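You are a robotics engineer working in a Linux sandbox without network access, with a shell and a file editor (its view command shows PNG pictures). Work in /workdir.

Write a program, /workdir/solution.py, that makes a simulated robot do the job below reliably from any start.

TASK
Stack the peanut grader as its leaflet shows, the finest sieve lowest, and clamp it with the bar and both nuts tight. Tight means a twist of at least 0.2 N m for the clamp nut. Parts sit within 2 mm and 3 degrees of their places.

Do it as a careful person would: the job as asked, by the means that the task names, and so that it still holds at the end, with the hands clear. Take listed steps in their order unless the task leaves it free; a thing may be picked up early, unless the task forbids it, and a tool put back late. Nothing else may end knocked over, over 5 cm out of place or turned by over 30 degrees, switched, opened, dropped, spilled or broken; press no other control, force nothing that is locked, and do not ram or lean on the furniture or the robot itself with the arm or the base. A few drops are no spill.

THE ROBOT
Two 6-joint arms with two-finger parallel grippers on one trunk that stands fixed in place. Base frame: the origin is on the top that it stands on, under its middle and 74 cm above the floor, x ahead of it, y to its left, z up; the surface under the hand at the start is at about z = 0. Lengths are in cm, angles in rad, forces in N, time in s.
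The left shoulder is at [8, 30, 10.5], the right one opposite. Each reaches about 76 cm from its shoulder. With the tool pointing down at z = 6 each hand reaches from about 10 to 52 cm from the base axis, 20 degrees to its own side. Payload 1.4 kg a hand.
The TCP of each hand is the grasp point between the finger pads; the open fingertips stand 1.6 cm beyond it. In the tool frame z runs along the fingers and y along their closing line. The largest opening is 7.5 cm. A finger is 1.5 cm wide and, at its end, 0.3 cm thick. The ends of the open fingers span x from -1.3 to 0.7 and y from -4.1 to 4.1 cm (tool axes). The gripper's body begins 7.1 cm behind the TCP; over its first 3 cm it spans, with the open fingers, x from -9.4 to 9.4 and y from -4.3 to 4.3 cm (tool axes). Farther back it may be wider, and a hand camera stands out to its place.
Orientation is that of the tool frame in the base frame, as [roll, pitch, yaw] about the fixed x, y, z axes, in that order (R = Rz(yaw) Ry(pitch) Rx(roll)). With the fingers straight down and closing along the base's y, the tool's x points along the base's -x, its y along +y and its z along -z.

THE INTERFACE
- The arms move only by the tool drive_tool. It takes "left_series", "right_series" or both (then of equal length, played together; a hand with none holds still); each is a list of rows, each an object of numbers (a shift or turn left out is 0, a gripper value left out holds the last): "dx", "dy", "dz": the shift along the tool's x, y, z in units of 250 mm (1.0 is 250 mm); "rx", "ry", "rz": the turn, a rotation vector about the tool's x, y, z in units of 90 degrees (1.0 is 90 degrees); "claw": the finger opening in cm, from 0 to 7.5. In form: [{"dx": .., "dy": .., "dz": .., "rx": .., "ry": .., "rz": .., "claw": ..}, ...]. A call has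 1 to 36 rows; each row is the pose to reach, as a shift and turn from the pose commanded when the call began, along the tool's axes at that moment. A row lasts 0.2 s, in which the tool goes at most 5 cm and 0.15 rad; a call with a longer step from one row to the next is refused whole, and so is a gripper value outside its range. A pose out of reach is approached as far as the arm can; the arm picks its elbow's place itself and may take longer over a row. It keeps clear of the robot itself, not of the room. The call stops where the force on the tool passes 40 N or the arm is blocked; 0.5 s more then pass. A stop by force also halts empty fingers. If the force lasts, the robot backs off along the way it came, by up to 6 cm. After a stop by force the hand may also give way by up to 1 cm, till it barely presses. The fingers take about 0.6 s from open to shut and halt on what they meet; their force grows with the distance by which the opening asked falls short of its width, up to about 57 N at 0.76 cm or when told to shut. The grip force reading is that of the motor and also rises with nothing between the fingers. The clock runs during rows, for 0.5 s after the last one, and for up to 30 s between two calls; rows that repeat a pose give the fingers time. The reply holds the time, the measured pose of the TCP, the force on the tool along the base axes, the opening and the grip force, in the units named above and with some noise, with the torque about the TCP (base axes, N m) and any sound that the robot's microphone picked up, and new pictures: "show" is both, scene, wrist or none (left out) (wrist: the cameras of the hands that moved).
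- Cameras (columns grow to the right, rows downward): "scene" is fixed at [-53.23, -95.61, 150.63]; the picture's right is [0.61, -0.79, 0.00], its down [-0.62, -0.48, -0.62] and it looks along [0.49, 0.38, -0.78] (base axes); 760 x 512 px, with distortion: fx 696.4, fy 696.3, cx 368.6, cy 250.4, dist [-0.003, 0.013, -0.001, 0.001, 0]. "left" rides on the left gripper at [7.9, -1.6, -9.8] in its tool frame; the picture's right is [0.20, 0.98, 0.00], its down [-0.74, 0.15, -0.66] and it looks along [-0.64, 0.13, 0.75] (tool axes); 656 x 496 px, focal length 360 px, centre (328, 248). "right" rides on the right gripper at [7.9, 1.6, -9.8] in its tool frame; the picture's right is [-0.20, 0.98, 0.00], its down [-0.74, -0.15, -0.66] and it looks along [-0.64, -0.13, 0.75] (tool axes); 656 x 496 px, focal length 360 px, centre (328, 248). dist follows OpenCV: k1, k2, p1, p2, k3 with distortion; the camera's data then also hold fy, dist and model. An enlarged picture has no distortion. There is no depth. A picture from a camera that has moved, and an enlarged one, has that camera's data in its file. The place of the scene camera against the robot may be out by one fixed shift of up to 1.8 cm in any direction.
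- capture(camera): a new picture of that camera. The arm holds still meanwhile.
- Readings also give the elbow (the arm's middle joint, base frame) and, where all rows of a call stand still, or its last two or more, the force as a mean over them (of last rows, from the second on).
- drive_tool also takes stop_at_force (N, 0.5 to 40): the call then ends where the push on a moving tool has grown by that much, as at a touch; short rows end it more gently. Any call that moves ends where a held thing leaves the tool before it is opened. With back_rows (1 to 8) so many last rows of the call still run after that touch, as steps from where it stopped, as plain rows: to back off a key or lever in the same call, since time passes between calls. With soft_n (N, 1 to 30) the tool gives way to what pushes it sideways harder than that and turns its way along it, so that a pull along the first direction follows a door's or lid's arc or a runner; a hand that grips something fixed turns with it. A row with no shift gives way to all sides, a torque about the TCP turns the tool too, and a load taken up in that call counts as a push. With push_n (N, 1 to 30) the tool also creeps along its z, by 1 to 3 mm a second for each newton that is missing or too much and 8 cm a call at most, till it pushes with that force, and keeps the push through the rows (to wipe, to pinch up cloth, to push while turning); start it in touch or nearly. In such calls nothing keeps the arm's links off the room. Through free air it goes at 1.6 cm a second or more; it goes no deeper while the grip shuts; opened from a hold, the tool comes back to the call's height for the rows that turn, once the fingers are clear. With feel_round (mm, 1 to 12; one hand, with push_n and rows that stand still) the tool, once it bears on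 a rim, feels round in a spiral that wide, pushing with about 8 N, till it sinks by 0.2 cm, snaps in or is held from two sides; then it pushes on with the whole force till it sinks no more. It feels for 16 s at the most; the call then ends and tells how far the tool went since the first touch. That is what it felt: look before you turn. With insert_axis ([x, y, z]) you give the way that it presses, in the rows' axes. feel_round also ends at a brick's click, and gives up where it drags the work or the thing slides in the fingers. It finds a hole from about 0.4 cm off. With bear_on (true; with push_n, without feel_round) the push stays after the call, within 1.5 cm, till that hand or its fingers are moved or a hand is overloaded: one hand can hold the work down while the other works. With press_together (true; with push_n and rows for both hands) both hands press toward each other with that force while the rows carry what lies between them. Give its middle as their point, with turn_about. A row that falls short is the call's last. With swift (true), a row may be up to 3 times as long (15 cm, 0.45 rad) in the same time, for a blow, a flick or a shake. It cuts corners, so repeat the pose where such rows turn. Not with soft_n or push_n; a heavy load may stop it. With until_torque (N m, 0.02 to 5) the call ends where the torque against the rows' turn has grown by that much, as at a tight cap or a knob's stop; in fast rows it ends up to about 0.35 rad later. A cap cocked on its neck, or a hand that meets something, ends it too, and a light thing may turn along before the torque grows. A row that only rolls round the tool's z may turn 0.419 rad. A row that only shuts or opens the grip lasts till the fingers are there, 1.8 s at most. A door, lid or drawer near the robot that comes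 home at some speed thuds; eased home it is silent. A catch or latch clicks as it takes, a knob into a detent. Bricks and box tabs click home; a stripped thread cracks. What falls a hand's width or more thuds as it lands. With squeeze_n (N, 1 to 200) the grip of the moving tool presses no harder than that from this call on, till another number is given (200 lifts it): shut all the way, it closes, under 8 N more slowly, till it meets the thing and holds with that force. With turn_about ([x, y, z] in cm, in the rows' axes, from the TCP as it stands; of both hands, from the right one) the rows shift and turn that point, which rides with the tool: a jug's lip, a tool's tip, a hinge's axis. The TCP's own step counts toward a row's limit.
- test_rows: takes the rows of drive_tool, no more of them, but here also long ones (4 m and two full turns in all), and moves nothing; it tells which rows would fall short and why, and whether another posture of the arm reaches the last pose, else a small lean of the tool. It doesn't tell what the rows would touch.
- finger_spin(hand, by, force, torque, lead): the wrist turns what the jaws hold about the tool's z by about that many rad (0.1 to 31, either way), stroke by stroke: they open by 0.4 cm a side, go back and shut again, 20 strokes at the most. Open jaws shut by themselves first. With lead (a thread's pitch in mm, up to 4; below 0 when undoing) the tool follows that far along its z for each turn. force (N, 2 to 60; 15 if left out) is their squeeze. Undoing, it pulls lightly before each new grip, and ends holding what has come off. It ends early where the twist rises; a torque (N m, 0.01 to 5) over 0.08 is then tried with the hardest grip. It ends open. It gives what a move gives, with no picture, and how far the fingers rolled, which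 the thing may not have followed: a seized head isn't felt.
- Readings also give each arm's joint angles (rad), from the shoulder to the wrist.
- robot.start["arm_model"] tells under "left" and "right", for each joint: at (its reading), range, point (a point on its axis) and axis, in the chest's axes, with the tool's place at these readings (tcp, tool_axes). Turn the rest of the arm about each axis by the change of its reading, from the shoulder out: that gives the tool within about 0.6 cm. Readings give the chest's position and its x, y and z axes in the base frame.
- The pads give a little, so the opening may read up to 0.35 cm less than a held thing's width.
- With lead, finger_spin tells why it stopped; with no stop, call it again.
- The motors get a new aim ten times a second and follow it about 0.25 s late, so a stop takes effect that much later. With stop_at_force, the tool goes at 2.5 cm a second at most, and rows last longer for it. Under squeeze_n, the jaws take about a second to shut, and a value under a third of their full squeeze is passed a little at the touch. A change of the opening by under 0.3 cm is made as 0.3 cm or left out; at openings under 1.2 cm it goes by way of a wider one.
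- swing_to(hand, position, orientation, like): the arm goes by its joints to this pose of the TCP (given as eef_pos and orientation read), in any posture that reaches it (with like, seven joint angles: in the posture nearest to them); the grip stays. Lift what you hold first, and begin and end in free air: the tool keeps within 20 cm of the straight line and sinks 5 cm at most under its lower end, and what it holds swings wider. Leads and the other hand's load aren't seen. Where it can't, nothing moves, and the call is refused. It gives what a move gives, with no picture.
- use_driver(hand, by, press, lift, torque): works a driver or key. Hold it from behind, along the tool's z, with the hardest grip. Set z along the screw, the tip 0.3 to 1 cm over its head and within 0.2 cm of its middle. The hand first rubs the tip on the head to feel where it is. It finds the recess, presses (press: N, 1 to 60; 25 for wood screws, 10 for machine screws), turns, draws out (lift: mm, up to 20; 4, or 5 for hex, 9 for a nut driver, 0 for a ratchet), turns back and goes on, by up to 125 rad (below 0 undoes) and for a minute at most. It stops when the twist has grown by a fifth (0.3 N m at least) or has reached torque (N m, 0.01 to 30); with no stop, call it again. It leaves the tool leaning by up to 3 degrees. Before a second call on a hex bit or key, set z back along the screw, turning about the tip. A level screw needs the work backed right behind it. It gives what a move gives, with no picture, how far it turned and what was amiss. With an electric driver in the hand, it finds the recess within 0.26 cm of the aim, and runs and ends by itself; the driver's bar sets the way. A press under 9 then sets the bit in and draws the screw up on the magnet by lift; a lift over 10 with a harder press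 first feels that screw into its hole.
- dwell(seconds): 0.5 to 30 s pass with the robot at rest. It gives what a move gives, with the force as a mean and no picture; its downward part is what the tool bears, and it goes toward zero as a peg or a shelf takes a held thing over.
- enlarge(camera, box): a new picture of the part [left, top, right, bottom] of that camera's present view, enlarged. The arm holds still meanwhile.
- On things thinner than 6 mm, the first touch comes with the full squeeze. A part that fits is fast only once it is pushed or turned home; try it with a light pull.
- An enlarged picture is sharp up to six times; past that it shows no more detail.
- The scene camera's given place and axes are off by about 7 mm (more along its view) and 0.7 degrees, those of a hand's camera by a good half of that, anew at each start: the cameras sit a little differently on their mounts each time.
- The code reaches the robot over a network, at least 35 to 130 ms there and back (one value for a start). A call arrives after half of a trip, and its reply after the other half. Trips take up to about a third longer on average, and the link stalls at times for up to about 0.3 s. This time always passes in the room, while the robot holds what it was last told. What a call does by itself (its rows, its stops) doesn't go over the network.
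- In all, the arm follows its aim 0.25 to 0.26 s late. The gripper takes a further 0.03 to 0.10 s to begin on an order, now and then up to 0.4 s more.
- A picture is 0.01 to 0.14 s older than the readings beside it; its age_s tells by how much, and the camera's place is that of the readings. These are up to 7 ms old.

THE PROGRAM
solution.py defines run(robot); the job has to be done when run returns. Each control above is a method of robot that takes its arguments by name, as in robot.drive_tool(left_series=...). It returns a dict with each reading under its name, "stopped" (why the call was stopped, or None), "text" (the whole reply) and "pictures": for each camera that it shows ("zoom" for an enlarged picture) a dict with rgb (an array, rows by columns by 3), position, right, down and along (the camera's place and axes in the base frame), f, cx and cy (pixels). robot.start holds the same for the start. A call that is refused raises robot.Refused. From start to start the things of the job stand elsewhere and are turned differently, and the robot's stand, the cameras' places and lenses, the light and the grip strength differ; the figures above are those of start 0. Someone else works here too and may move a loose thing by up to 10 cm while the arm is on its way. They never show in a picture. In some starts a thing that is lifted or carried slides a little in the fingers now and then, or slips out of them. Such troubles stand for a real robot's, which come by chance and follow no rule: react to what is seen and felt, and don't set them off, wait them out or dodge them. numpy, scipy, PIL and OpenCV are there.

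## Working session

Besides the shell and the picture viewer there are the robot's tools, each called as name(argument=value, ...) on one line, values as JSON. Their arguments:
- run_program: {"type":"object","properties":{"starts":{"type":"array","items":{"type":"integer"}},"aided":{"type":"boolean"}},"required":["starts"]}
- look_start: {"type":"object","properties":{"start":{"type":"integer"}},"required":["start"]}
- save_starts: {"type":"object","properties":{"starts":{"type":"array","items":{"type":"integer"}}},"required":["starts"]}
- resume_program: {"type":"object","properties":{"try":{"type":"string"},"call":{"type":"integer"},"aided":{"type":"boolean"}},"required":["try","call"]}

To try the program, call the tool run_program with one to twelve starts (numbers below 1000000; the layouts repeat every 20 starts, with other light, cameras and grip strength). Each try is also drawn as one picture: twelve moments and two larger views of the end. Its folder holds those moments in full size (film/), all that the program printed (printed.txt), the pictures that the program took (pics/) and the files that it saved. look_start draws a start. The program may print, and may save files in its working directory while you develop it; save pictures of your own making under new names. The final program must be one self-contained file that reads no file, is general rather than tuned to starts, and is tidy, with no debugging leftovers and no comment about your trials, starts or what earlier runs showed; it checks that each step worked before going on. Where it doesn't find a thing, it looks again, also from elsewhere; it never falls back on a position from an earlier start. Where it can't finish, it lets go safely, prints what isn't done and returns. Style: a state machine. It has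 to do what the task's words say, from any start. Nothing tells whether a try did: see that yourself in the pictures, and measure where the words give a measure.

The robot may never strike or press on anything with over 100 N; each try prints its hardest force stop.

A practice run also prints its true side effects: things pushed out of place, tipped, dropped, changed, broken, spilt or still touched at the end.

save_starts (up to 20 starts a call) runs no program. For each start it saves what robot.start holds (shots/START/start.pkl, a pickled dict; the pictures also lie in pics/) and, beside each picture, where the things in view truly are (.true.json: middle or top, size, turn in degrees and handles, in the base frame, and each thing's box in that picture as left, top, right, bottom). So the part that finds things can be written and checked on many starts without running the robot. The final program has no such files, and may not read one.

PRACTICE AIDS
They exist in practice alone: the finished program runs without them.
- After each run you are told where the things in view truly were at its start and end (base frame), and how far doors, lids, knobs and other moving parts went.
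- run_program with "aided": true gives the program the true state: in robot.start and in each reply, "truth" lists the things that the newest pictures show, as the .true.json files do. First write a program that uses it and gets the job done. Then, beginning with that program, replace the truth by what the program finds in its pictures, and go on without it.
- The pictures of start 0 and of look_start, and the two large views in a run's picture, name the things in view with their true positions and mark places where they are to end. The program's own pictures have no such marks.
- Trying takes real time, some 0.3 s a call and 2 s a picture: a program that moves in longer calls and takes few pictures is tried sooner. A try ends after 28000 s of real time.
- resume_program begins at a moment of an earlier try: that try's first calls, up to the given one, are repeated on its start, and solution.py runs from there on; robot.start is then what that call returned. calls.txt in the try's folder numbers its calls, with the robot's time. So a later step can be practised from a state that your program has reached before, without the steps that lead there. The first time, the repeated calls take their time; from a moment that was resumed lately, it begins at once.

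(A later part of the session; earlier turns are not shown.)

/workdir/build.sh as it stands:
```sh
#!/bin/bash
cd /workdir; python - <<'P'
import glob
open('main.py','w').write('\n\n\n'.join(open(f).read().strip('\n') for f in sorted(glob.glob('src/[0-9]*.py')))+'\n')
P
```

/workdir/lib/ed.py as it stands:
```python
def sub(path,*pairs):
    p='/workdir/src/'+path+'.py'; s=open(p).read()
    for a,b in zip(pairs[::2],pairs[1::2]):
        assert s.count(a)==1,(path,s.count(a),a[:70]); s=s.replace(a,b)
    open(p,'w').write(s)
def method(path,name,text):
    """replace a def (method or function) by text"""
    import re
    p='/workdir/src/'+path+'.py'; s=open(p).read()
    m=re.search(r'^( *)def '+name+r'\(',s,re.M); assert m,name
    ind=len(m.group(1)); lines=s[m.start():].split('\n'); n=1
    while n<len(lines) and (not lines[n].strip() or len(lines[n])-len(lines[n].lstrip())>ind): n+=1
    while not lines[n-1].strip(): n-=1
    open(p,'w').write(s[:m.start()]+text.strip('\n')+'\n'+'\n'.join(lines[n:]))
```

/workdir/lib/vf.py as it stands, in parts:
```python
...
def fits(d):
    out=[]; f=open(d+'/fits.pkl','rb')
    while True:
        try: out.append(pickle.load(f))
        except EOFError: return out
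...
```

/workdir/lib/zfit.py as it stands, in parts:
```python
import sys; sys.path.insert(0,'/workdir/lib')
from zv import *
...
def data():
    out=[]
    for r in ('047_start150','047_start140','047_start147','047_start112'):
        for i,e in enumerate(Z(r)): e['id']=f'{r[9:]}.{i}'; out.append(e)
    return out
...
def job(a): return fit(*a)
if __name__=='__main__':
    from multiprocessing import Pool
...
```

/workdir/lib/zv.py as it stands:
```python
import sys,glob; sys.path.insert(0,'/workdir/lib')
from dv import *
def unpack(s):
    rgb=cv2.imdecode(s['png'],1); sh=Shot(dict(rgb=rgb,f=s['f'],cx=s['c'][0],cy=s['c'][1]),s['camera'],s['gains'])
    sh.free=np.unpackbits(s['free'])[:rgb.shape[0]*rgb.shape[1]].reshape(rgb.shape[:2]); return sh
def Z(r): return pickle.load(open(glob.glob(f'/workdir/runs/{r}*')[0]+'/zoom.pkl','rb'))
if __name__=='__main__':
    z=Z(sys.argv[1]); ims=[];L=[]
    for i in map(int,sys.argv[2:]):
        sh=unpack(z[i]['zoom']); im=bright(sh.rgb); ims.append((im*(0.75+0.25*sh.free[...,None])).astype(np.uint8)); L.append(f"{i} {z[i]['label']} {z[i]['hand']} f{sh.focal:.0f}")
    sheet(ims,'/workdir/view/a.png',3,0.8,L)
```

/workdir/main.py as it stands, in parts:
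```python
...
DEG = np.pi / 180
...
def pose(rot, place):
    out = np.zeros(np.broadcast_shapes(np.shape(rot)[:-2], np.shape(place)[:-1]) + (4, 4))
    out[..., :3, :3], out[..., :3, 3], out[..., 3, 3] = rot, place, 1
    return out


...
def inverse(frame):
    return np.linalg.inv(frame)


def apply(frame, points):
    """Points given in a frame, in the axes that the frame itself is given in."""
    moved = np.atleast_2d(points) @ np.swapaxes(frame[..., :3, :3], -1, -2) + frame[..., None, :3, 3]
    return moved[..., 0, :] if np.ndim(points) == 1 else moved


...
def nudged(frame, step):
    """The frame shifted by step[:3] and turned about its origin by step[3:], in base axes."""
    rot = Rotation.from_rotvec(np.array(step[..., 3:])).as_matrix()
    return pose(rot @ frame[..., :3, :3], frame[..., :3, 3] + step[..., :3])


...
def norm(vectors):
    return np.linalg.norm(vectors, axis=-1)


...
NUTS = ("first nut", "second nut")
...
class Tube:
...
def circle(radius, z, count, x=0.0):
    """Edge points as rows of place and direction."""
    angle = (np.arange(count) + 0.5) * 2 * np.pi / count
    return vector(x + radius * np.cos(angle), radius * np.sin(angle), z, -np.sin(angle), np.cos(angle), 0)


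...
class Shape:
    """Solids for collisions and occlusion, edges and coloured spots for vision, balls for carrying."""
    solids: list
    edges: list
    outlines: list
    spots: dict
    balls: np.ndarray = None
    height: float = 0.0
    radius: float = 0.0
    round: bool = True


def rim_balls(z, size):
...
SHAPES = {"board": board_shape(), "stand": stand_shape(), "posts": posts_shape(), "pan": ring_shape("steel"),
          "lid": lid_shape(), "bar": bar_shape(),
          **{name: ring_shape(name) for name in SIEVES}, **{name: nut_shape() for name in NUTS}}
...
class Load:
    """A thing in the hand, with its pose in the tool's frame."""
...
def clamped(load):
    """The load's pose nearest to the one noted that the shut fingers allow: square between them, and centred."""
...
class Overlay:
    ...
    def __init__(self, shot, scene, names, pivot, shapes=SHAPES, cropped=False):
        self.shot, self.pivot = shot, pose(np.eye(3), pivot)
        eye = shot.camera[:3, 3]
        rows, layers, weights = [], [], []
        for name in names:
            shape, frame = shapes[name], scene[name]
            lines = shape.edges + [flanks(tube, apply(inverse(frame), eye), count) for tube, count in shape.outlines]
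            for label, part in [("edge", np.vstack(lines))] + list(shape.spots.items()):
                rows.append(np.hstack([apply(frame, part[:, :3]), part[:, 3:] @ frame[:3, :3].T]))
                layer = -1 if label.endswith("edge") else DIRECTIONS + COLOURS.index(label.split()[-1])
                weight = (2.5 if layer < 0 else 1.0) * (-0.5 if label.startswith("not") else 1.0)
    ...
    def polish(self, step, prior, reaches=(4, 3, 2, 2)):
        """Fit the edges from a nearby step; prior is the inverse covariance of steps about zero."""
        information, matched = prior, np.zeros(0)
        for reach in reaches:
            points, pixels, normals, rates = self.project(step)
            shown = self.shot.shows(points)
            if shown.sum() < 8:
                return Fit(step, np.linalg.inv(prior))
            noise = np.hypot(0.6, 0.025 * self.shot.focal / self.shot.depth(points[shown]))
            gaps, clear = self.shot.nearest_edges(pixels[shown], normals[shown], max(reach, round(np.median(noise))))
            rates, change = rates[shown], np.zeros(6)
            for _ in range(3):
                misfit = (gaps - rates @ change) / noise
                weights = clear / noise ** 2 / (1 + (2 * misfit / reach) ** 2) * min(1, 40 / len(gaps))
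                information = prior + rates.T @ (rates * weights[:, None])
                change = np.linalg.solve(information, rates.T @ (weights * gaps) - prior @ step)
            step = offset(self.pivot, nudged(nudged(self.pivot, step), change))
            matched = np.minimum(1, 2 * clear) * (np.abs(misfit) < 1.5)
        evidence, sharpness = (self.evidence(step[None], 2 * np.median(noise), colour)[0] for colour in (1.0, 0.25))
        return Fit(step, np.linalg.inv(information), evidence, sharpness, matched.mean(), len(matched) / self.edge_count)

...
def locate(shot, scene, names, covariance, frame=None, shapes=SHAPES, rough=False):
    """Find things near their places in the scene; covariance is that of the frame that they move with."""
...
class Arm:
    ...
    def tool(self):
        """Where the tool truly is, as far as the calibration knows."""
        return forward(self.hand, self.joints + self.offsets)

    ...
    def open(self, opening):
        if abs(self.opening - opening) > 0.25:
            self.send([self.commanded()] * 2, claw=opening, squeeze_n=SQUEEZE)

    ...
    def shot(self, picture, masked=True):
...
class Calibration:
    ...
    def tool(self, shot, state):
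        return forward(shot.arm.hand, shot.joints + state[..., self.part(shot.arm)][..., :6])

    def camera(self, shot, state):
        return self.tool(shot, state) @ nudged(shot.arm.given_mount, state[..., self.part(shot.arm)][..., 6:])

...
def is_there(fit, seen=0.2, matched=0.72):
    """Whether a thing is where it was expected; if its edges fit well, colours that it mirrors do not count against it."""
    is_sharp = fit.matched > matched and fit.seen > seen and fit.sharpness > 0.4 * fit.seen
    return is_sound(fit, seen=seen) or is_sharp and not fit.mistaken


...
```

```bash
cd /workdir; cat > lib/zhand.py <<'EOF'
import sys; sys.path.insert(0,'/workdir/lib')
from zfit import *
from types import SimpleNamespace as NS
def fine2(nt=20,nh=0,nb=32,nl=16,nf=6,nbore=0):
    head,boss=Tube(0.42,1.4,0.47,1.33),Tube(0.42,0.865,0.04,0.4)
    e=[circle(1.3,1.4,nt),circle(0.865,0.04,nb),circle(1.35,0.44,nl)]+([circle(0.5,1.4,nh)] if nh else [])+([circle(0.42,1.32,nbore)] if nbore else [])
    return replace(SHAPES[NUTS[0]],solids=[Tube(0.42,1.35,0.4,1.4),Tube(0.42,0.865,0,0.4)],edges=e,outlines=[(head,6),(boss,nf)],spots={})
def hand(shot,mount,load,shapes,cost=0.3,ys=0.02):
    name=load.name; tool=shot.camera@inverse(mount); frame=tool@clamped(load)
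    grip=pose(frame[:3,:3],apply(tool,np.array([0,0,0.8]))); axes=np.kron(np.eye(2),tool[:3,:3]); fits=[]
    for scale in (0.3,1,2,4,5,6,7)[not load.measured:]:
        slide=0.1
        slack=np.array([slide,0.02,slide,0.4*DEG,2*DEG,0.4*DEG])*scale+[0,ys,0,0.4*DEG,0,0.4*DEG]
        fits.append(locate(shot,{name:frame},[name],axes@np.diag(slack**2)@axes.T,grip,shapes))
        fit=max(fits,key=lambda fit:fit.closeness-cost*norm(fit.step[:3]))
        if is_there(fit) and fit.matched>(0.88 if scale<1 else 0.8 if scale<4 else 0.65): break
    return Load(name,inverse(tool)@fit.frame@inverse(grip)@frame,True),fit,len(fits)
RAY=np.array([-0.55,0,0.835])
def pitch(f): return np.arctan2(-f[0,2],-f[2,2])/DEG
def one(a):
    e,kw,seed=a; rng=np.random.default_rng(seed); sh=unpack(e['zoom']); n=e['name']; fr=e['load']
    if seed:
        c=pose(np.eye(3),np.array([0,0,1.1])); fr=nudged(c,np.r_[rng.normal()*0.25,0,rng.normal()*0.25,0,rng.normal()*3*DEG,0])@inverse(c)@fr
    load=Load(n,fr); res=[]
    for k in range(3):
        load,fit,tries=hand(sh,e['mount'],load,SHAPES if kw is None else {n:fine2(**kw)}) if kw is not None else hand(unpack(e['shot']),e['mount'],load,SHAPES)
        res.append((load.frame[:3,3]@RAY,pitch(load.frame)-pitch(e['load']),fit.matched,tries,is_there(fit)))
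    return res
if __name__=='__main__':
    from multiprocessing import Pool
    D=[e for e in data() if e['load'] is not None]
    V=eval(sys.argv[1]); S=range(int(sys.argv[2]))
    with Pool(2) as p: R=np.array(p.map(one,[(e,kw,s) for e in D for kw in V for s in S])).reshape(len(D),len(V),len(S),3,5)
    pickle.dump(R,open('/workdir/view/R.pkl','wb'))
    for i,e in enumerate(D):
        print(f"{e['id']:7s}{e['label']:8s}",' | '.join(f"{np.median(r[:,2,0]):.2f}±{np.ptp(r[:,:,0]):.2f} p{np.median(r[:,2,1]):4.1f}±{np.ptp(r[:,:,1]):.1f} m{r[:,2,2].min():.2f}" for r in R[i]))
    for v,kw in enumerate(V):
        r=R[:,v]; med=np.median(r[:,:,2,0],1)[:,None]
        print(kw,'mean depth',r[:,:,2,0].mean().round(3),'sd first',(r[:,:,0,0]-med).std().round(3),'sd last',(r[:,:,2,0]-med).std().round(3),'|pitch|>3',(np.abs(r[:,:,:,1])>3).mean().round(3),'tries',r[...,3].mean().round(2),'there',r[...,4].mean().round(3))
EOF
export OMP_NUM_THREADS=1 OPENBLAS_NUM_THREADS=1; time python lib/zhand.py "[None,dict(),dict(nh=8),dict(nt=36,nh=12,nb=24,nbore=12)]" 4
```

```text
150.2  held 10  1.77±0.56 p-1.5±3.1 m0.77 | 1.45±0.35 p-4.2±4.2 m0.85 | 1.37±0.40 p-2.9±2.3 m0.88 | 1.37±0.66 p-2.6±3.2 m0.83
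150.3  high 10  1.73±0.22 p-1.9±1.5 m0.79 | 1.41±0.91 p-4.7±6.0 m0.88 | 1.36±0.65 p-2.6±2.9 m0.82 | 1.39±0.87 p-2.9±3.7 m0.85
150.6  held 35  1.28±0.23 p-0.6±0.4 m0.84 | 1.16±0.61 p-2.0±1.2 m0.94 | 1.14±0.24 p-1.9±0.4 m0.95 | 1.17±0.40 p-2.0±0.8 m0.90
150.7  high 35  1.29±0.36 p-0.6±0.3 m0.85 | 1.21±0.28 p-1.9±0.4 m0.94 | 1.19±0.24 p-1.9±0.3 m0.95 | 1.21±0.31 p-1.9±0.6 m0.95
150.10 held 25  1.47±0.33 p-0.7±0.8 m0.89 | 1.33±0.29 p-2.4±0.8 m0.95 | 1.31±0.31 p-2.3±1.0 m0.93 | 1.32±0.77 p-2.4±2.5 m0.84
150.11 high 25  1.50±0.32 p-1.0±0.8 m0.97 | 1.38±0.40 p-2.7±2.2 m0.96 | 1.32±0.30 p-2.5±1.0 m0.97 | 1.34±0.32 p-2.6±1.1 m0.96
150.14 held 45  1.15±0.98 p-2.2±4.4 m0.84 | 1.09±0.38 p-1.8±0.2 m0.91 | 1.09±0.44 p-1.8±0.4 m0.92 | 1.10±0.44 p-1.8±0.4 m0.92
150.15 high 45  1.34±0.34 p 1.4±2.4 m0.85 | 1.03±0.38 p-1.8±0.3 m0.88 | 1.08±0.44 p-1.7±0.3 m0.87 | 1.06±0.48 p-1.8±0.5 m0.92
150.18 held 40  1.25±0.43 p-1.2±0.8 m0.86 | 1.08±0.31 p-1.6±0.5 m0.89 | 1.07±0.34 p-1.5±0.5 m0.88 | 1.08±0.51 p-1.6±0.6 m0.87
150.19 high 40  1.23±0.38 p-0.5±0.6 m0.88 | 1.10±0.41 p-1.5±1.6 m0.90 | 1.09±0.34 p-1.4±0.4 m0.87 | 1.10±0.43 p-1.5±0.7 m0.86
150.22 held 45  1.16±1.00 p-2.0±9.3 m0.83 | 1.12±0.28 p-1.7±0.4 m0.90 | 1.10±0.25 p-1.7±0.5 m0.92 | 1.09±0.55 p-1.7±0.4 m0.92
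150.23 high 45  1.97±1.71 p 7.2±0.3 m0.82 | 0.98±0.35 p-1.9±0.9 m0.92 | 1.03±0.39 p-1.7±0.3 m0.88 | 1.10±0.44 p-1.7±0.4 m0.94
140.2  held 45  1.16±0.36 p-1.5±0.7 m0.92 | 1.04±0.29 p-2.0±0.6 m0.94 | 1.03±0.31 p-2.0±0.6 m0.93 | 1.08±0.45 p-1.9±0.6 m0.90
140.3  high 45  1.17±0.46 p-1.3±0.7 m0.89 | 1.06±0.35 p-1.9±0.5 m0.95 | 1.04±0.36 p-1.9±0.5 m0.96 | 1.09±0.40 p-1.9±0.5 m0.92
140.6  held 35  1.26±0.34 p-1.1±0.5 m0.90 | 1.13±0.28 p-1.7±0.6 m0.97 | 1.11±0.24 p-1.6±0.5 m0.98 | 1.13±0.34 p-1.6±0.7 m0.92
140.7  high 35  1.33±0.19 p-0.4±0.8 m0.90 | 1.16±0.31 p-1.6±0.5 m0.94 | 1.14±0.28 p-1.6±0.4 m0.95 | 1.15±0.46 p-1.6±0.8 m0.92
140.10 held 25  1.42±0.34 p-0.4±1.0 m0.95 | 1.30±0.26 p-2.4±0.9 m1.00 | 1.29±0.22 p-2.4±0.7 m1.00 | 1.31±0.30 p-2.5±1.1 m0.98
140.11 high 25  1.41±0.42 p-0.6±1.2 m0.89 | 1.31±0.25 p-2.4±0.9 m0.98 | 1.29±0.23 p-2.4±0.8 m0.99 | 1.31±0.75 p-2.5±2.5 m0.86
140.14 held 50  1.28±1.66 p 4.4±1.4 m0.74 | 0.87±0.56 p-1.0±5.8 m0.81 | 0.90±0.62 p-1.0±5.9 m0.85 | 0.91±0.45 p-1.1±0.2 m0.87
140.15 high 50  1.23±1.72 p 4.0±2.1 m0.82 | 0.88±0.51 p-1.1±1.7 m0.89 | 0.83±0.44 p-1.0±0.8 m0.90 | 0.85±0.46 p-1.0±0.3 m0.89
140.18 held 40  1.19±0.65 p-0.8±1.5 m0.93 | 1.10±0.53 p-2.0±0.6 m0.90 | 1.09±0.25 p-1.9±0.5 m0.91 | 1.10±0.31 p-1.9±0.5 m0.95
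140.19 high 40  1.18±0.42 p-1.3±0.5 m0.89 | 1.18±0.69 p-2.0±2.2 m0.88 | 1.12±0.35 p-1.9±0.5 m0.91 | 1.17±0.42 p-2.0±0.7 m0.92
140.22 held 45  1.06±0.75 p-0.9±1.2 m0.88 | 0.98±0.77 p-1.7±2.4 m0.85 | 1.01±0.34 p-1.6±0.6 m0.90 | 1.02±0.55 p-1.6±0.7 m0.90
140.23 high 45  1.04±0.70 p-0.8±1.1 m0.83 | 0.91±0.51 p-1.7±1.8 m0.83 | 0.92±0.44 p-1.4±0.5 m0.90 | 0.99±0.54 p-1.6±0.6 m0.88
147.2  held 45  1.15±0.75 p-0.7±1.6 m0.81 | 1.08±0.40 p-2.0±2.0 m0.95 | 0.99±0.65 p-1.2±0.7 m0.94 | 1.05±0.69 p-1.3±0.6 m0.88
147.3  high 45  1.11±0.62 p-0.8±1.3 m0.79 | 1.00±0.80 p-1.8±4.2 m0.93 | 1.04±0.66 p-1.2±0.8 m0.91 | 1.06±0.55 p-1.3±0.4 m0.91
147.6  held 35  1.25±0.48 p-1.2±1.7 m0.85 | 1.14±0.43 p-2.0±2.2 m0.93 | 1.12±0.48 p-1.9±1.3 m0.92 | 1.14±0.44 p-1.9±0.7 m0.93
147.7  high 35  1.25±0.54 p-1.2±1.9 m0.83 | 1.16±0.32 p-1.9±0.8 m0.92 | 1.16±0.53 p-1.9±1.5 m0.94 | 1.18±0.38 p-1.8±0.7 m0.89
147.10 held 10  1.94±0.53 p-0.3±6.5 m0.82 | 1.62±0.16 p-1.6±0.8 m0.88 | 1.63±0.15 p-1.7±0.7 m0.89 | 1.57±0.60 p-1.5±2.6 m0.86
147.11 high 10  1.75±0.07 p 1.0±0.3 m0.88 | 1.63±0.18 p-1.6±0.8 m0.88 | 1.58±0.16 p-1.4±0.8 m0.90 | 1.56±0.17 p-1.4±0.8 m0.90
147.14 held 50  1.21±1.11 p 2.3±1.2 m0.81 | 0.99±0.79 p-1.2±3.7 m0.83 | 0.97±0.49 p-1.1±4.5 m0.85 | 0.99±0.82 p 0.1±3.1 m0.89
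147.15 high 50  1.21±1.10 p 1.9±1.0 m0.79 | 0.93±0.85 p-1.0±3.8 m0.87 | 0.96±0.85 p-0.9±3.9 m0.88 | 0.97±0.88 p 0.3±3.2 m0.88
147.18 held 40  1.03±0.63 p 0.3±0.8 m0.93 | 0.93±0.67 p-1.1±4.6 m0.93 | 0.87±0.52 p-0.2±0.6 m0.89 | 0.92±0.59 p-0.3±0.7 m0.90
147.19 high 40  1.02±0.68 p 0.4±0.6 m0.90 | 0.95±0.57 p-0.3±0.5 m0.92 | 0.96±0.58 p-0.3±0.7 m0.93 | 0.99±0.71 p-0.4±0.8 m0.88
147.22 held 45  1.11±1.18 p 0.5±7.5 m0.71 | 0.99±0.44 p-1.3±0.3 m0.89 | 1.00±0.43 p-1.3±0.4 m0.88 | 1.06±0.49 p-1.3±0.4 m0.90
147.23 high 45  1.15±1.13 p-1.5±5.5 m0.85 | 1.04±0.30 p-1.2±1.0 m0.94 | 1.07±0.28 p-1.2±0.6 m0.92 | 1.08±0.50 p-1.3±0.3 m0.89
112.2  held 45  1.06±0.67 p-1.0±0.2 m0.89 | 0.75±0.38 p-1.3±1.4 m0.91 | 0.64±0.29 p-0.6±0.3 m0.90 | 0.67±0.85 p-0.6±0.7 m0.81
112.3  high 45  1.02±0.85 p-0.7±4.0 m0.81 | 0.68±0.39 p-0.5±1.6 m0.87 | 0.66±0.22 p-0.5±0.6 m0.90 | 0.76±0.49 p-0.6±0.5 m0.88
112.6  held 10  1.55±0.38 p 1.7±1.7 m0.91 | 1.46±0.57 p-1.5±2.7 m0.84 | 1.44±0.37 p-1.5±1.7 m0.86 | 1.42±0.81 p-1.5±3.9 m0.88
112.7  high 10  1.52±0.38 p 2.0±1.8 m0.88 | 1.39±0.81 p-1.3±4.3 m0.85 | 1.41±0.86 p-1.4±5.2 m0.84 | 1.40±0.82 p-1.3±4.0 m0.88
112.10 held 25  1.31±0.74 p 0.4±1.7 m0.81 | 1.29±0.83 p-2.4±3.8 m0.93 | 1.27±0.71 p-2.3±2.4 m0.89 | 1.30±0.78 p-2.2±2.1 m0.92
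112.11 high 25  1.36±0.43 p 0.3±1.0 m0.84 | 1.13±0.53 p-1.9±1.8 m0.92 | 1.35±0.69 p-2.4±2.2 m0.91 | 1.31±0.81 p-2.3±2.2 m0.92
112.14 held 45  1.09±0.31 p-0.9±0.4 m0.90 | 0.98±0.33 p-1.4±0.5 m0.95 | 0.97±0.37 p-1.3±0.4 m0.91 | 1.02±0.45 p-1.3±0.5 m0.92
112.17 held 40  1.19±0.44 p-1.5±0.6 m0.90 | 1.04±0.33 p-2.5±0.5 m0.92 | 0.99±0.27 p-2.3±0.4 m0.89 | 1.04±0.52 p-2.4±0.7 m0.83
112.18 high 40  1.20±0.46 p-1.3±0.6 m0.95 | 1.06±0.68 p-2.6±2.4 m0.89 | 0.99±0.52 p-2.4±1.0 m0.93 | 1.06±0.51 p-2.4±0.8 m0.82
None mean depth 1.221 sd first 0.307 sd last 0.297 |pitch|>3 0.093 tries 1.56 there 1.0
{} mean depth 1.098 sd first 0.196 sd last 0.155 |pitch|>3 0.056 tries 1.22 there 1.0
{'nh': 8} mean depth 1.083 sd first 0.175 sd last 0.136 |pitch|>3 0.015 tries 1.22 there 1.0
{'nt': 36, 'nh': 12, 'nb': 24, 'nbore': 12} mean depth 1.088 sd first 0.225 sd last 0.182 |pitch|>3 0.009 tries 1.22 there 1.0
real	2m5.555s
user	3m53.598s
sys	0m11.246s
```

```bash
cd /workdir; PYTHONPATH=lib python - <<'EOF'
from ed import *
sub('20_shapes','''    round: bool = True
''','''    round: bool = True
    precision: float = 0.025
''')
sub('50_vision','''        self.shot, self.pivot = shot, pose(np.eye(3), pivot)
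''','''        self.shot, self.pivot, self.precision = shot, pose(np.eye(3), pivot), shapes[names[0]].precision
''','np.hypot(0.6, 0.025 * self.shot.focal','np.hypot(0.6, self.precision * self.shot.focal')
EOF
./build.sh; cat > lib/zhand.py <<'EOF'
import sys; sys.path.insert(0,'/workdir/lib')
from zfit import *
def fine2(nt=20,nh=8,nb=32,nl=16,nf=6,nbore=0,pr=0.01,**_):
    head,boss=Tube(0.42,1.4,0.47,1.33),Tube(0.42,0.865,0.04,0.4)
    e=[circle(1.3,1.4,nt),circle(0.865,0.04,nb)]+[circle(1.35,0.44,nl)]*(nl>0)+([circle(0.5,1.4,nh)] if nh else [])+([circle(0.42,1.32,nbore)] if nbore else [])
    return replace(SHAPES[NUTS[0]],solids=[Tube(0.42,1.35,0.4,1.4),Tube(0.42,0.865,0,0.4)],edges=e,outlines=[(head,6),(boss,nf)],spots={},precision=pr)
def hand(shot,mount,load,shapes,scales=(2,4,7),good=0.75,cost=0.3,tilt=2,**_):
    name=load.name; tool=shot.camera@inverse(mount); frame=tool@clamped(load)
    grip=pose(frame[:3,:3],apply(tool,np.array([0,0,0.8]))); axes=np.kron(np.eye(2),tool[:3,:3]); fits=[]
    for scale in scales:
        slide=0.1
        slack=np.array([slide,0.02,slide,0.4*DEG,tilt*DEG,0.4*DEG])*scale+[0,0.02,0,0.4*DEG,0,0.4*DEG]
        fits.append(locate(shot,{name:frame},[name],axes@np.diag(slack**2)@axes.T,grip,shapes))
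        fit=max(fits,key=lambda fit:fit.closeness-cost*norm(fit.step[:3]))
        if is_there(fit) and fit.matched>good: break
    return Load(name,inverse(tool)@fit.frame@inverse(grip)@frame,True),fit,len(fits)
RAY=np.array([-0.55,0,0.835])
def pitch(f): return np.arctan2(-f[0,2],-f[2,2])/DEG
def one(a):
    e,kw,seed=a; rng=np.random.default_rng(seed); sh=unpack(e['zoom']); n=e['name']; fr=e['load']
    if seed:
        c=pose(np.eye(3),np.array([0,0,1.1])); fr=nudged(c,np.r_[rng.normal()*0.25,0,rng.normal()*0.25,0,rng.normal()*3*DEG,0])@inverse(c)@fr
    load=Load(n,fr); res=[]
    for k in range(2):
        load,fit,tries=hand(sh,e['mount'],load,{n:fine2(**kw)},**kw)
        res.append((load.frame[:3,3]@RAY,pitch(load.frame)-pitch(e['load']),fit.matched,tries,is_there(fit)))
    return res
if __name__=='__main__':
    from multiprocessing import Pool
    D=[e for e in data() if e['load'] is not None]
    V=eval(sys.argv[1]); S=range(int(sys.argv[2]))
    with Pool(2) as p: R=np.array(p.map(one,[(e,kw,s) for e in D for kw in V for s in S])).reshape(len(D),len(V),len(S),2,5)
    for i,e in enumerate(D):
        if len(sys.argv)>3: print(f"{e['id']:7s}{e['label']:8s}",' | '.join(f"{np.median(r[:,1,0]):.2f}±{np.ptp(r[:,:,0]):.2f} p{np.median(r[:,1,1]):4.1f}±{np.ptp(r[:,:,1]):.1f} m{r[:,1,2].min():.2f}" for r in R[i]))
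    ref=np.median(R[...,1,0].reshape(len(D),-1),1)[:,None]; pref=np.median(R[...,1,1].reshape(len(D),-1),1)[:,None,None]
    for v,kw in enumerate(V):
        r=R[:,v]
        print(kw,'mean depth',r[:,:,1,0].mean().round(3),'sd first',(r[:,:,0,0]-ref).std().round(3),'sd last',(r[:,:,1,0]-ref).std().round(3),'bad',(np.abs(r[:,:,:,0]-ref[...,None])>0.25).mean().round(3),'pitch bad',(np.abs(r[:,:,:,1]-pref)>2).mean().round(3),'tries',r[...,3].mean().round(2),'there',r[...,4].mean().round(3),'m',r[...,2].mean().round(2))
EOF
export OMP_NUM_THREADS=1 OPENBLAS_NUM_THREADS=1; time python lib/zhand.py "[dict(),dict(pr=0.015),dict(pr=0.025),dict(nl=0),dict(nh=12,nt=28),dict(tilt=1)]" 4
```

```text
{} mean depth 1.044 sd first 0.086 sd last 0.04 bad 0.025 pitch bad 0.017 tries 1.01 there 1.0 m 0.9
{'pr': 0.015} mean depth 1.042 sd first 0.09 sd last 0.057 bad 0.025 pitch bad 0.025 tries 1.01 there 1.0 m 0.91
{'pr': 0.025} mean depth 1.033 sd first 0.133 sd last 0.081 bad 0.047 pitch bad 0.014 tries 1.01 there 1.0 m 0.93
{'nl': 0} mean depth 1.017 sd first 0.117 sd last 0.08 bad 0.061 pitch bad 0.014 tries 1.0 there 1.0 m 0.91
{'nh': 12, 'nt': 28} mean depth 1.05 sd first 0.085 sd last 0.061 bad 0.014 pitch bad 0.022 tries 1.0 there 1.0 m 0.92
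{'tilt': 1} mean depth 1.04 sd first 0.081 sd last 0.046 bad 0.028 pitch bad 0.022 tries 1.01 there 1.0 m 0.9
real	1m51.489s
user	3m25.058s
sys	0m12.908s
```

```bash
cd /workdir && wc -l src/* && cp dev_driver.py solution.py && cat dev_driver.py && cat src/00_head* && cat src/20_shapes*
```

```text
    17 src/00_head.py
   215 src/10_geometry.py
   215 src/20_shapes.py
   171 src/30_world.py
   312 src/40_plans.py
   362 src/50_vision.py
   249 src/60_arm.py
   320 src/70_eyes.py
   695 src/80_job.py
     2 src/90_run.py
  2558 total
import sys; sys.path.insert(0,'/workdir/lib')
from dev import *
def run(robot):
    drive(robot,lambda job,name: job.troubles>8 or time.time()-T0>5400 or sum(job.setbacks.values())>16,which(robot))
"""Stack the peanut grader and clamp it with its bar and two nuts.

The hand cameras calibrate the arms against the stand. Each part is then found, gripped, measured in
the hand, set down under visual control and checked. Lengths are in cm and angles in rad.
"""
from dataclasses import dataclass, field, replace

import cv2
import numpy as np
from scipy.spatial.transform import Rotation

RANDOM = np.random.default_rng(1)
DEG = np.pi / 180


class Trouble(Exception):
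    """A step did not work out; the state machine decides what to do about it."""
# ---------------------------------------------------------------------------------------------------
# The things. Each has its origin in the middle of its underside; stand and bar lie along their x.

BOARD_TOP, BOARD_HALF = 1.2, np.array([38.0, 17.0])
POST_X, POST_TOP, SHOULDER, PLATE_TOP, COLLAR = 7.0, 20.3, 18.0, 1.4, 0.5
RING_HEIGHT, SKIRT, WALL_MIDDLE = 3.4, 0.65, 4.85
LID_HEIGHT, BAR_HEIGHT, NUT_HEIGHT, NUT_RADIUS = 2.8, 1.2, 1.4, 1.4
BAR_CORNERS = vector(*grid([-8.6, 8.6], [-1.2, 1.2], [0, BAR_HEIGHT]))
STACK = ("pan", "blue", "green", "yellow", "red", "lid")
SIEVES = STACK[1:-1]
NUTS = ("first nut", "second nut")
PARTS = STACK + ("bar",) + NUTS


@dataclass
class Box:
    half_x: float
    half_y: float
    low: float
    high: float

    def distance(self, x, y, z):
        return outside(np.abs(x) - self.half_x, np.abs(y) - self.half_y, np.maximum(self.low - z, z - self.high))

    def blocks(self, points, rays, near, far):
        for axis, half in enumerate((self.half_x, self.half_y)):
            near, far = clip_rays(points[:, axis], rays[:, axis], -half, half, near, far)
        return near < far


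@dataclass
class Tube:
    inner: float
    outer: float
    low: float
    high: float
    x: float = 0.0

    def distance(self, x, y, z):
        radius = np.hypot(x - self.x, y)
        across = np.maximum(radius - self.outer, self.inner - radius) if self.inner else radius - self.outer
        return outside(across, np.maximum(self.low - z, z - self.high))

    def blocks(self, points, rays, near, far):
        start = points[:, :2] - [self.x, 0]
        a, b, c = (rays[:, :2] ** 2).sum(1), (start * rays[:, :2]).sum(1), (start ** 2).sum(1)
        root = np.sqrt(np.maximum(b * b - a * (c - (self.outer - GRAZE) ** 2), 0))
        near, far = np.maximum(near, (-b - root) / a), np.minimum(far, (-b + root) / a)
        widest = np.maximum(near * (a * near + 2 * b), far * (a * far + 2 * b)) + c
        return (near < far) & (widest > (self.inner + GRAZE) ** 2 * (self.inner > 0))


GRAZE = 0.04


def outside(*gaps):
    """The signed distance from a solid, given the gaps to it along its axes."""
    return np.sqrt(sum(np.maximum(gap, 0) ** 2 for gap in gaps)) + np.minimum(np.max(gaps, axis=0), 0)


def clip_rays(start, rate, low, high, near, far):
    first, last = (low + GRAZE - start) / rate, (high - GRAZE - start) / rate
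    return np.maximum(near, np.minimum(first, last)), np.minimum(far, np.maximum(first, last))


def circle(radius, z, count, x=0.0):
    """Edge points as rows of place and direction."""
    angle = (np.arange(count) + 0.5) * 2 * np.pi / count
    return vector(x + radius * np.cos(angle), radius * np.sin(angle), z, -np.sin(angle), np.cos(angle), 0)


def segment(start, end, count):
    start, way = np.array(start, float), np.subtract(end, start)
    places = start + (np.arange(count)[:, None] + 0.5) / count * way
    return np.hstack([places, np.tile(way / norm(way), (count, 1))])


def rectangle(half_x, half_y, z, count_x, count_y):
    return np.vstack([segment([-half_x, s * half_y, z], [half_x, s * half_y, z], count_x) for s in (1, -1)]
                     + [segment([s * half_x, -half_y, z], [s * half_x, half_y, z], count_y) for s in (1, -1)])


def flanks(tube, eye, count):
    """The two lines that bound a tube as the eye sees it."""
    toward = eye[:2] - [tube.x, 0]
    angles = bearing(toward) + np.array([1, -1]) * np.arccos(min(1, tube.outer / (norm(toward) + 1e-9)))
    return np.vstack([segment([x, y, tube.low], [x, y, tube.high], count)
                      for x, y in zip(tube.x + tube.outer * np.cos(angles), tube.outer * np.sin(angles))])


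@dataclass
class Shape:
    """Solids for collisions and occlusion, edges and coloured spots for vision, balls for carrying."""
    solids: list
    edges: list
    outlines: list
    spots: dict
    balls: np.ndarray = None
    height: float = 0.0
    radius: float = 0.0
    round: bool = True
    precision: float = 0.025


def rim_balls(z, size):
    return np.column_stack([circle(5 - size, z, 28)[:, :3], np.full(28, size)])


def ring_shape(colour):
    wall = Tube(4.71, 5.0, SKIRT, RING_HEIGHT)
    faces = [circle(radius, z, 16) for radius in (4.69, 5.0) for z in (1.3, 2.7)]
    return Shape([wall, Tube(0, 4.6, 0, SKIRT)],
                 [circle(4.98, 3.38, 56), circle(4.72, 3.31, 56), circle(5.0, 0.68, 32), circle(4.6, 0.1, 48), circle(4.7, 1.0, 32)],
                 [(wall, 10)],
                 {colour: np.vstack(faces), "not " + colour: circle(5.9, 0, 20)},
                 np.vstack([rim_balls(z, 0.6) for z in (0.6, 2.8)]), RING_HEIGHT, 5.0)


def lid_shape():
    knob = Tube(0, 1.35, 1.0, LID_HEIGHT)
    return Shape([Tube(0, 5.0, SKIRT, 1.0), Tube(0, 4.6, 0, SKIRT), knob],
                 [circle(5.0, 1.0, 64), circle(1.35, LID_HEIGHT, 24), circle(1.35, 1.0, 24)], [(knob, 6)],
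                 {"steel": np.vstack([circle(2.8, 1.0, 12), circle(4.2, 1.0, 16)]), "not steel": circle(5.9, 0, 20),
                  "black": np.vstack([circle(0.7, LID_HEIGHT, 8), circle(1.35, 1.9, 12)])},
                 rim_balls(0.5, 0.5), LID_HEIGHT, 5.0)


def bar_shape():
    holes = [circle(0.5, z, 16, x) for x in (POST_X, -POST_X) for z in (0, BAR_HEIGHT)]
    corners = [segment(low, high, 4) for low, high in BAR_CORNERS.reshape(4, 2, 3)]
    beyond = [segment([9.6 * x, 1.2 * y, BAR_HEIGHT], [13 * x, 1.2 * y, BAR_HEIGHT], 4) for x in (1, -1) for y in (1, -1)]
    return Shape([Box(8.6, 1.2, 0, BAR_HEIGHT)],
                 [rectangle(8.6, 1.2, BAR_HEIGHT, 16, 7), rectangle(8.6, 1.2, 0, 12, 7)] + holes + corners, [],
                 {"steel": np.vstack([rectangle(5.5, 0.6, z, 10, 1) for z in (0, BAR_HEIGHT)]),
                  "not steel": rectangle(9.6, 2.2, 0, 10, 2),
                  "not edge": np.vstack(beyond)},
                 np.vstack([chain([-8, y, 0.6], [8, y, 0.6], 17, 0.6) for y in (0.6, -0.6)]), BAR_HEIGHT, 8.7, False)


def nut_shape():
    head = Tube(0.43, NUT_RADIUS, 0.4, NUT_HEIGHT)
    return Shape([head, Tube(0.43, 0.85, 0, 0.4)],
                 [circle(1.37, NUT_HEIGHT - 0.01, 28), circle(1.37, 0.41, 28), circle(0.83, 0, 16), circle(0.42, NUT_HEIGHT - 0.03, 10)],
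                 [(head, 4)],
                 {"black": np.vstack([circle(0.9, NUT_HEIGHT, 10), circle(NUT_RADIUS, 0.9, 12), circle(1.1, 0.4, 10)]),
                  "not black": np.vstack([circle(2.2, 0, 12), circle(2.2, NUT_HEIGHT, 12)])},
                 np.column_stack([circle(0.7, 0.7, 6)[:, :3], np.full(6, 0.7)]), NUT_HEIGHT, NUT_RADIUS)


def stand_shape():
    posts = [Tube(0, 0.69, PLATE_TOP, SHOULDER, x) for x in (POST_X, -POST_X)]
    studs = [Tube(0, 0.39, SHOULDER, POST_TOP - 0.3, x) for x in (POST_X, -POST_X)]
    edges = [rectangle(9.46, 6.21, PLATE_TOP - GRAZE, 30, 20), rectangle(9.46, 6.21, 0, 15, 10)]
    edges += [circle(radius, z, 32) for radius in (4.74, 5.24) for z in (PLATE_TOP, PLATE_TOP + COLLAR)]
    edges += [circle(radius, z, 10, x) for x in (POST_X, -POST_X)
              for radius, z in ((0.69, SHOULDER), (0.69, PLATE_TOP), (0.3, POST_TOP))]
    slate = [rectangle(8.6, 5.5, PLATE_TOP, 8, 5), circle(3.0, PLATE_TOP, 10)]
    return Shape([Box(9.46, 6.21, 0, PLATE_TOP - GRAZE), Tube(4.74, 5.24, 1.0, PLATE_TOP + COLLAR)] + posts + studs,
                 edges, [(post, 24) for post in posts] + [(stud, 4) for stud in studs],
                 {"slate": np.vstack(slate), "not slate": rectangle(10.6, 7.3, 0, 9, 6)},
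                 None, POST_TOP, 11.4, False)


def posts_shape():
    """The stand without its plate, for pictures that show only its upper part."""
    stand = stand_shape()
    edges = [circle(radius, z, 16, x) for x in (POST_X, -POST_X) for radius, z in ((0.69, SHOULDER), (0.3, POST_TOP))]
    return replace(stand, edges=edges, outlines=[(tube, count + 6) for tube, count in stand.outlines], spots={})


def board_shape():
    return Shape([Box(*BOARD_HALF, 0, BOARD_TOP)],
                 [rectangle(*BOARD_HALF, BOARD_TOP, 70, 32), rectangle(*BOARD_HALF, 0, 35, 16)], [],
                 {"wood": rectangle(*BOARD_HALF - 1.5, BOARD_TOP, 30, 14), "not wood": rectangle(*BOARD_HALF + 1.5, 0, 30, 14)},
                 None, BOARD_TOP, 41.7, False)


SHAPES = {"board": board_shape(), "stand": stand_shape(), "posts": posts_shape(), "pan": ring_shape("steel"),
          "lid": lid_shape(), "bar": bar_shape(),
          **{name: ring_shape(name) for name in SIEVES}, **{name: nut_shape() for name in NUTS}}


def distance(solids, frame, points):
    x, y, z = np.moveaxis((points - frame[:3, 3]) @ frame[:3, :3], -1, 0)
    return np.min([solid.distance(x, y, z) for solid in solids], axis=0)


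def centre_of(name, frame):
    return apply(frame, SHAPES[name].height / 2 * UP)


def bottom_of(name, frame):
    return apply(frame, np.vstack(SHAPES[name].edges)[:, :3])[:, 2].min()


def overturned(nut):
    """The pose in which a nut looks much the same, but has its boss on the other side."""
    return nut @ pose(turn(0, np.pi), (NUT_HEIGHT + 0.4 * np.sin(slant(nut))) * UP)


def edge_gap(board, points):
    """How far inside the board's edge the points lie."""
    return (BOARD_HALF - np.abs(apply(inverse(board), points)[..., :2])).min(-1)


def hidden(solids, frame, points, eye):
    """Which points the solids hide from the eye."""
    back = inverse(frame)
    points = apply(back, points)
    rays = apply(back, eye) - points
    rays[np.abs(rays) < 1e-9] = 1e-9
    out = np.zeros(len(points), bool)
    for solid in solids:
        out |= solid.blocks(points, rays, *clip_rays(points[:, 2], rays[:, 2], solid.low, solid.high, 0, 1))
    return out
```

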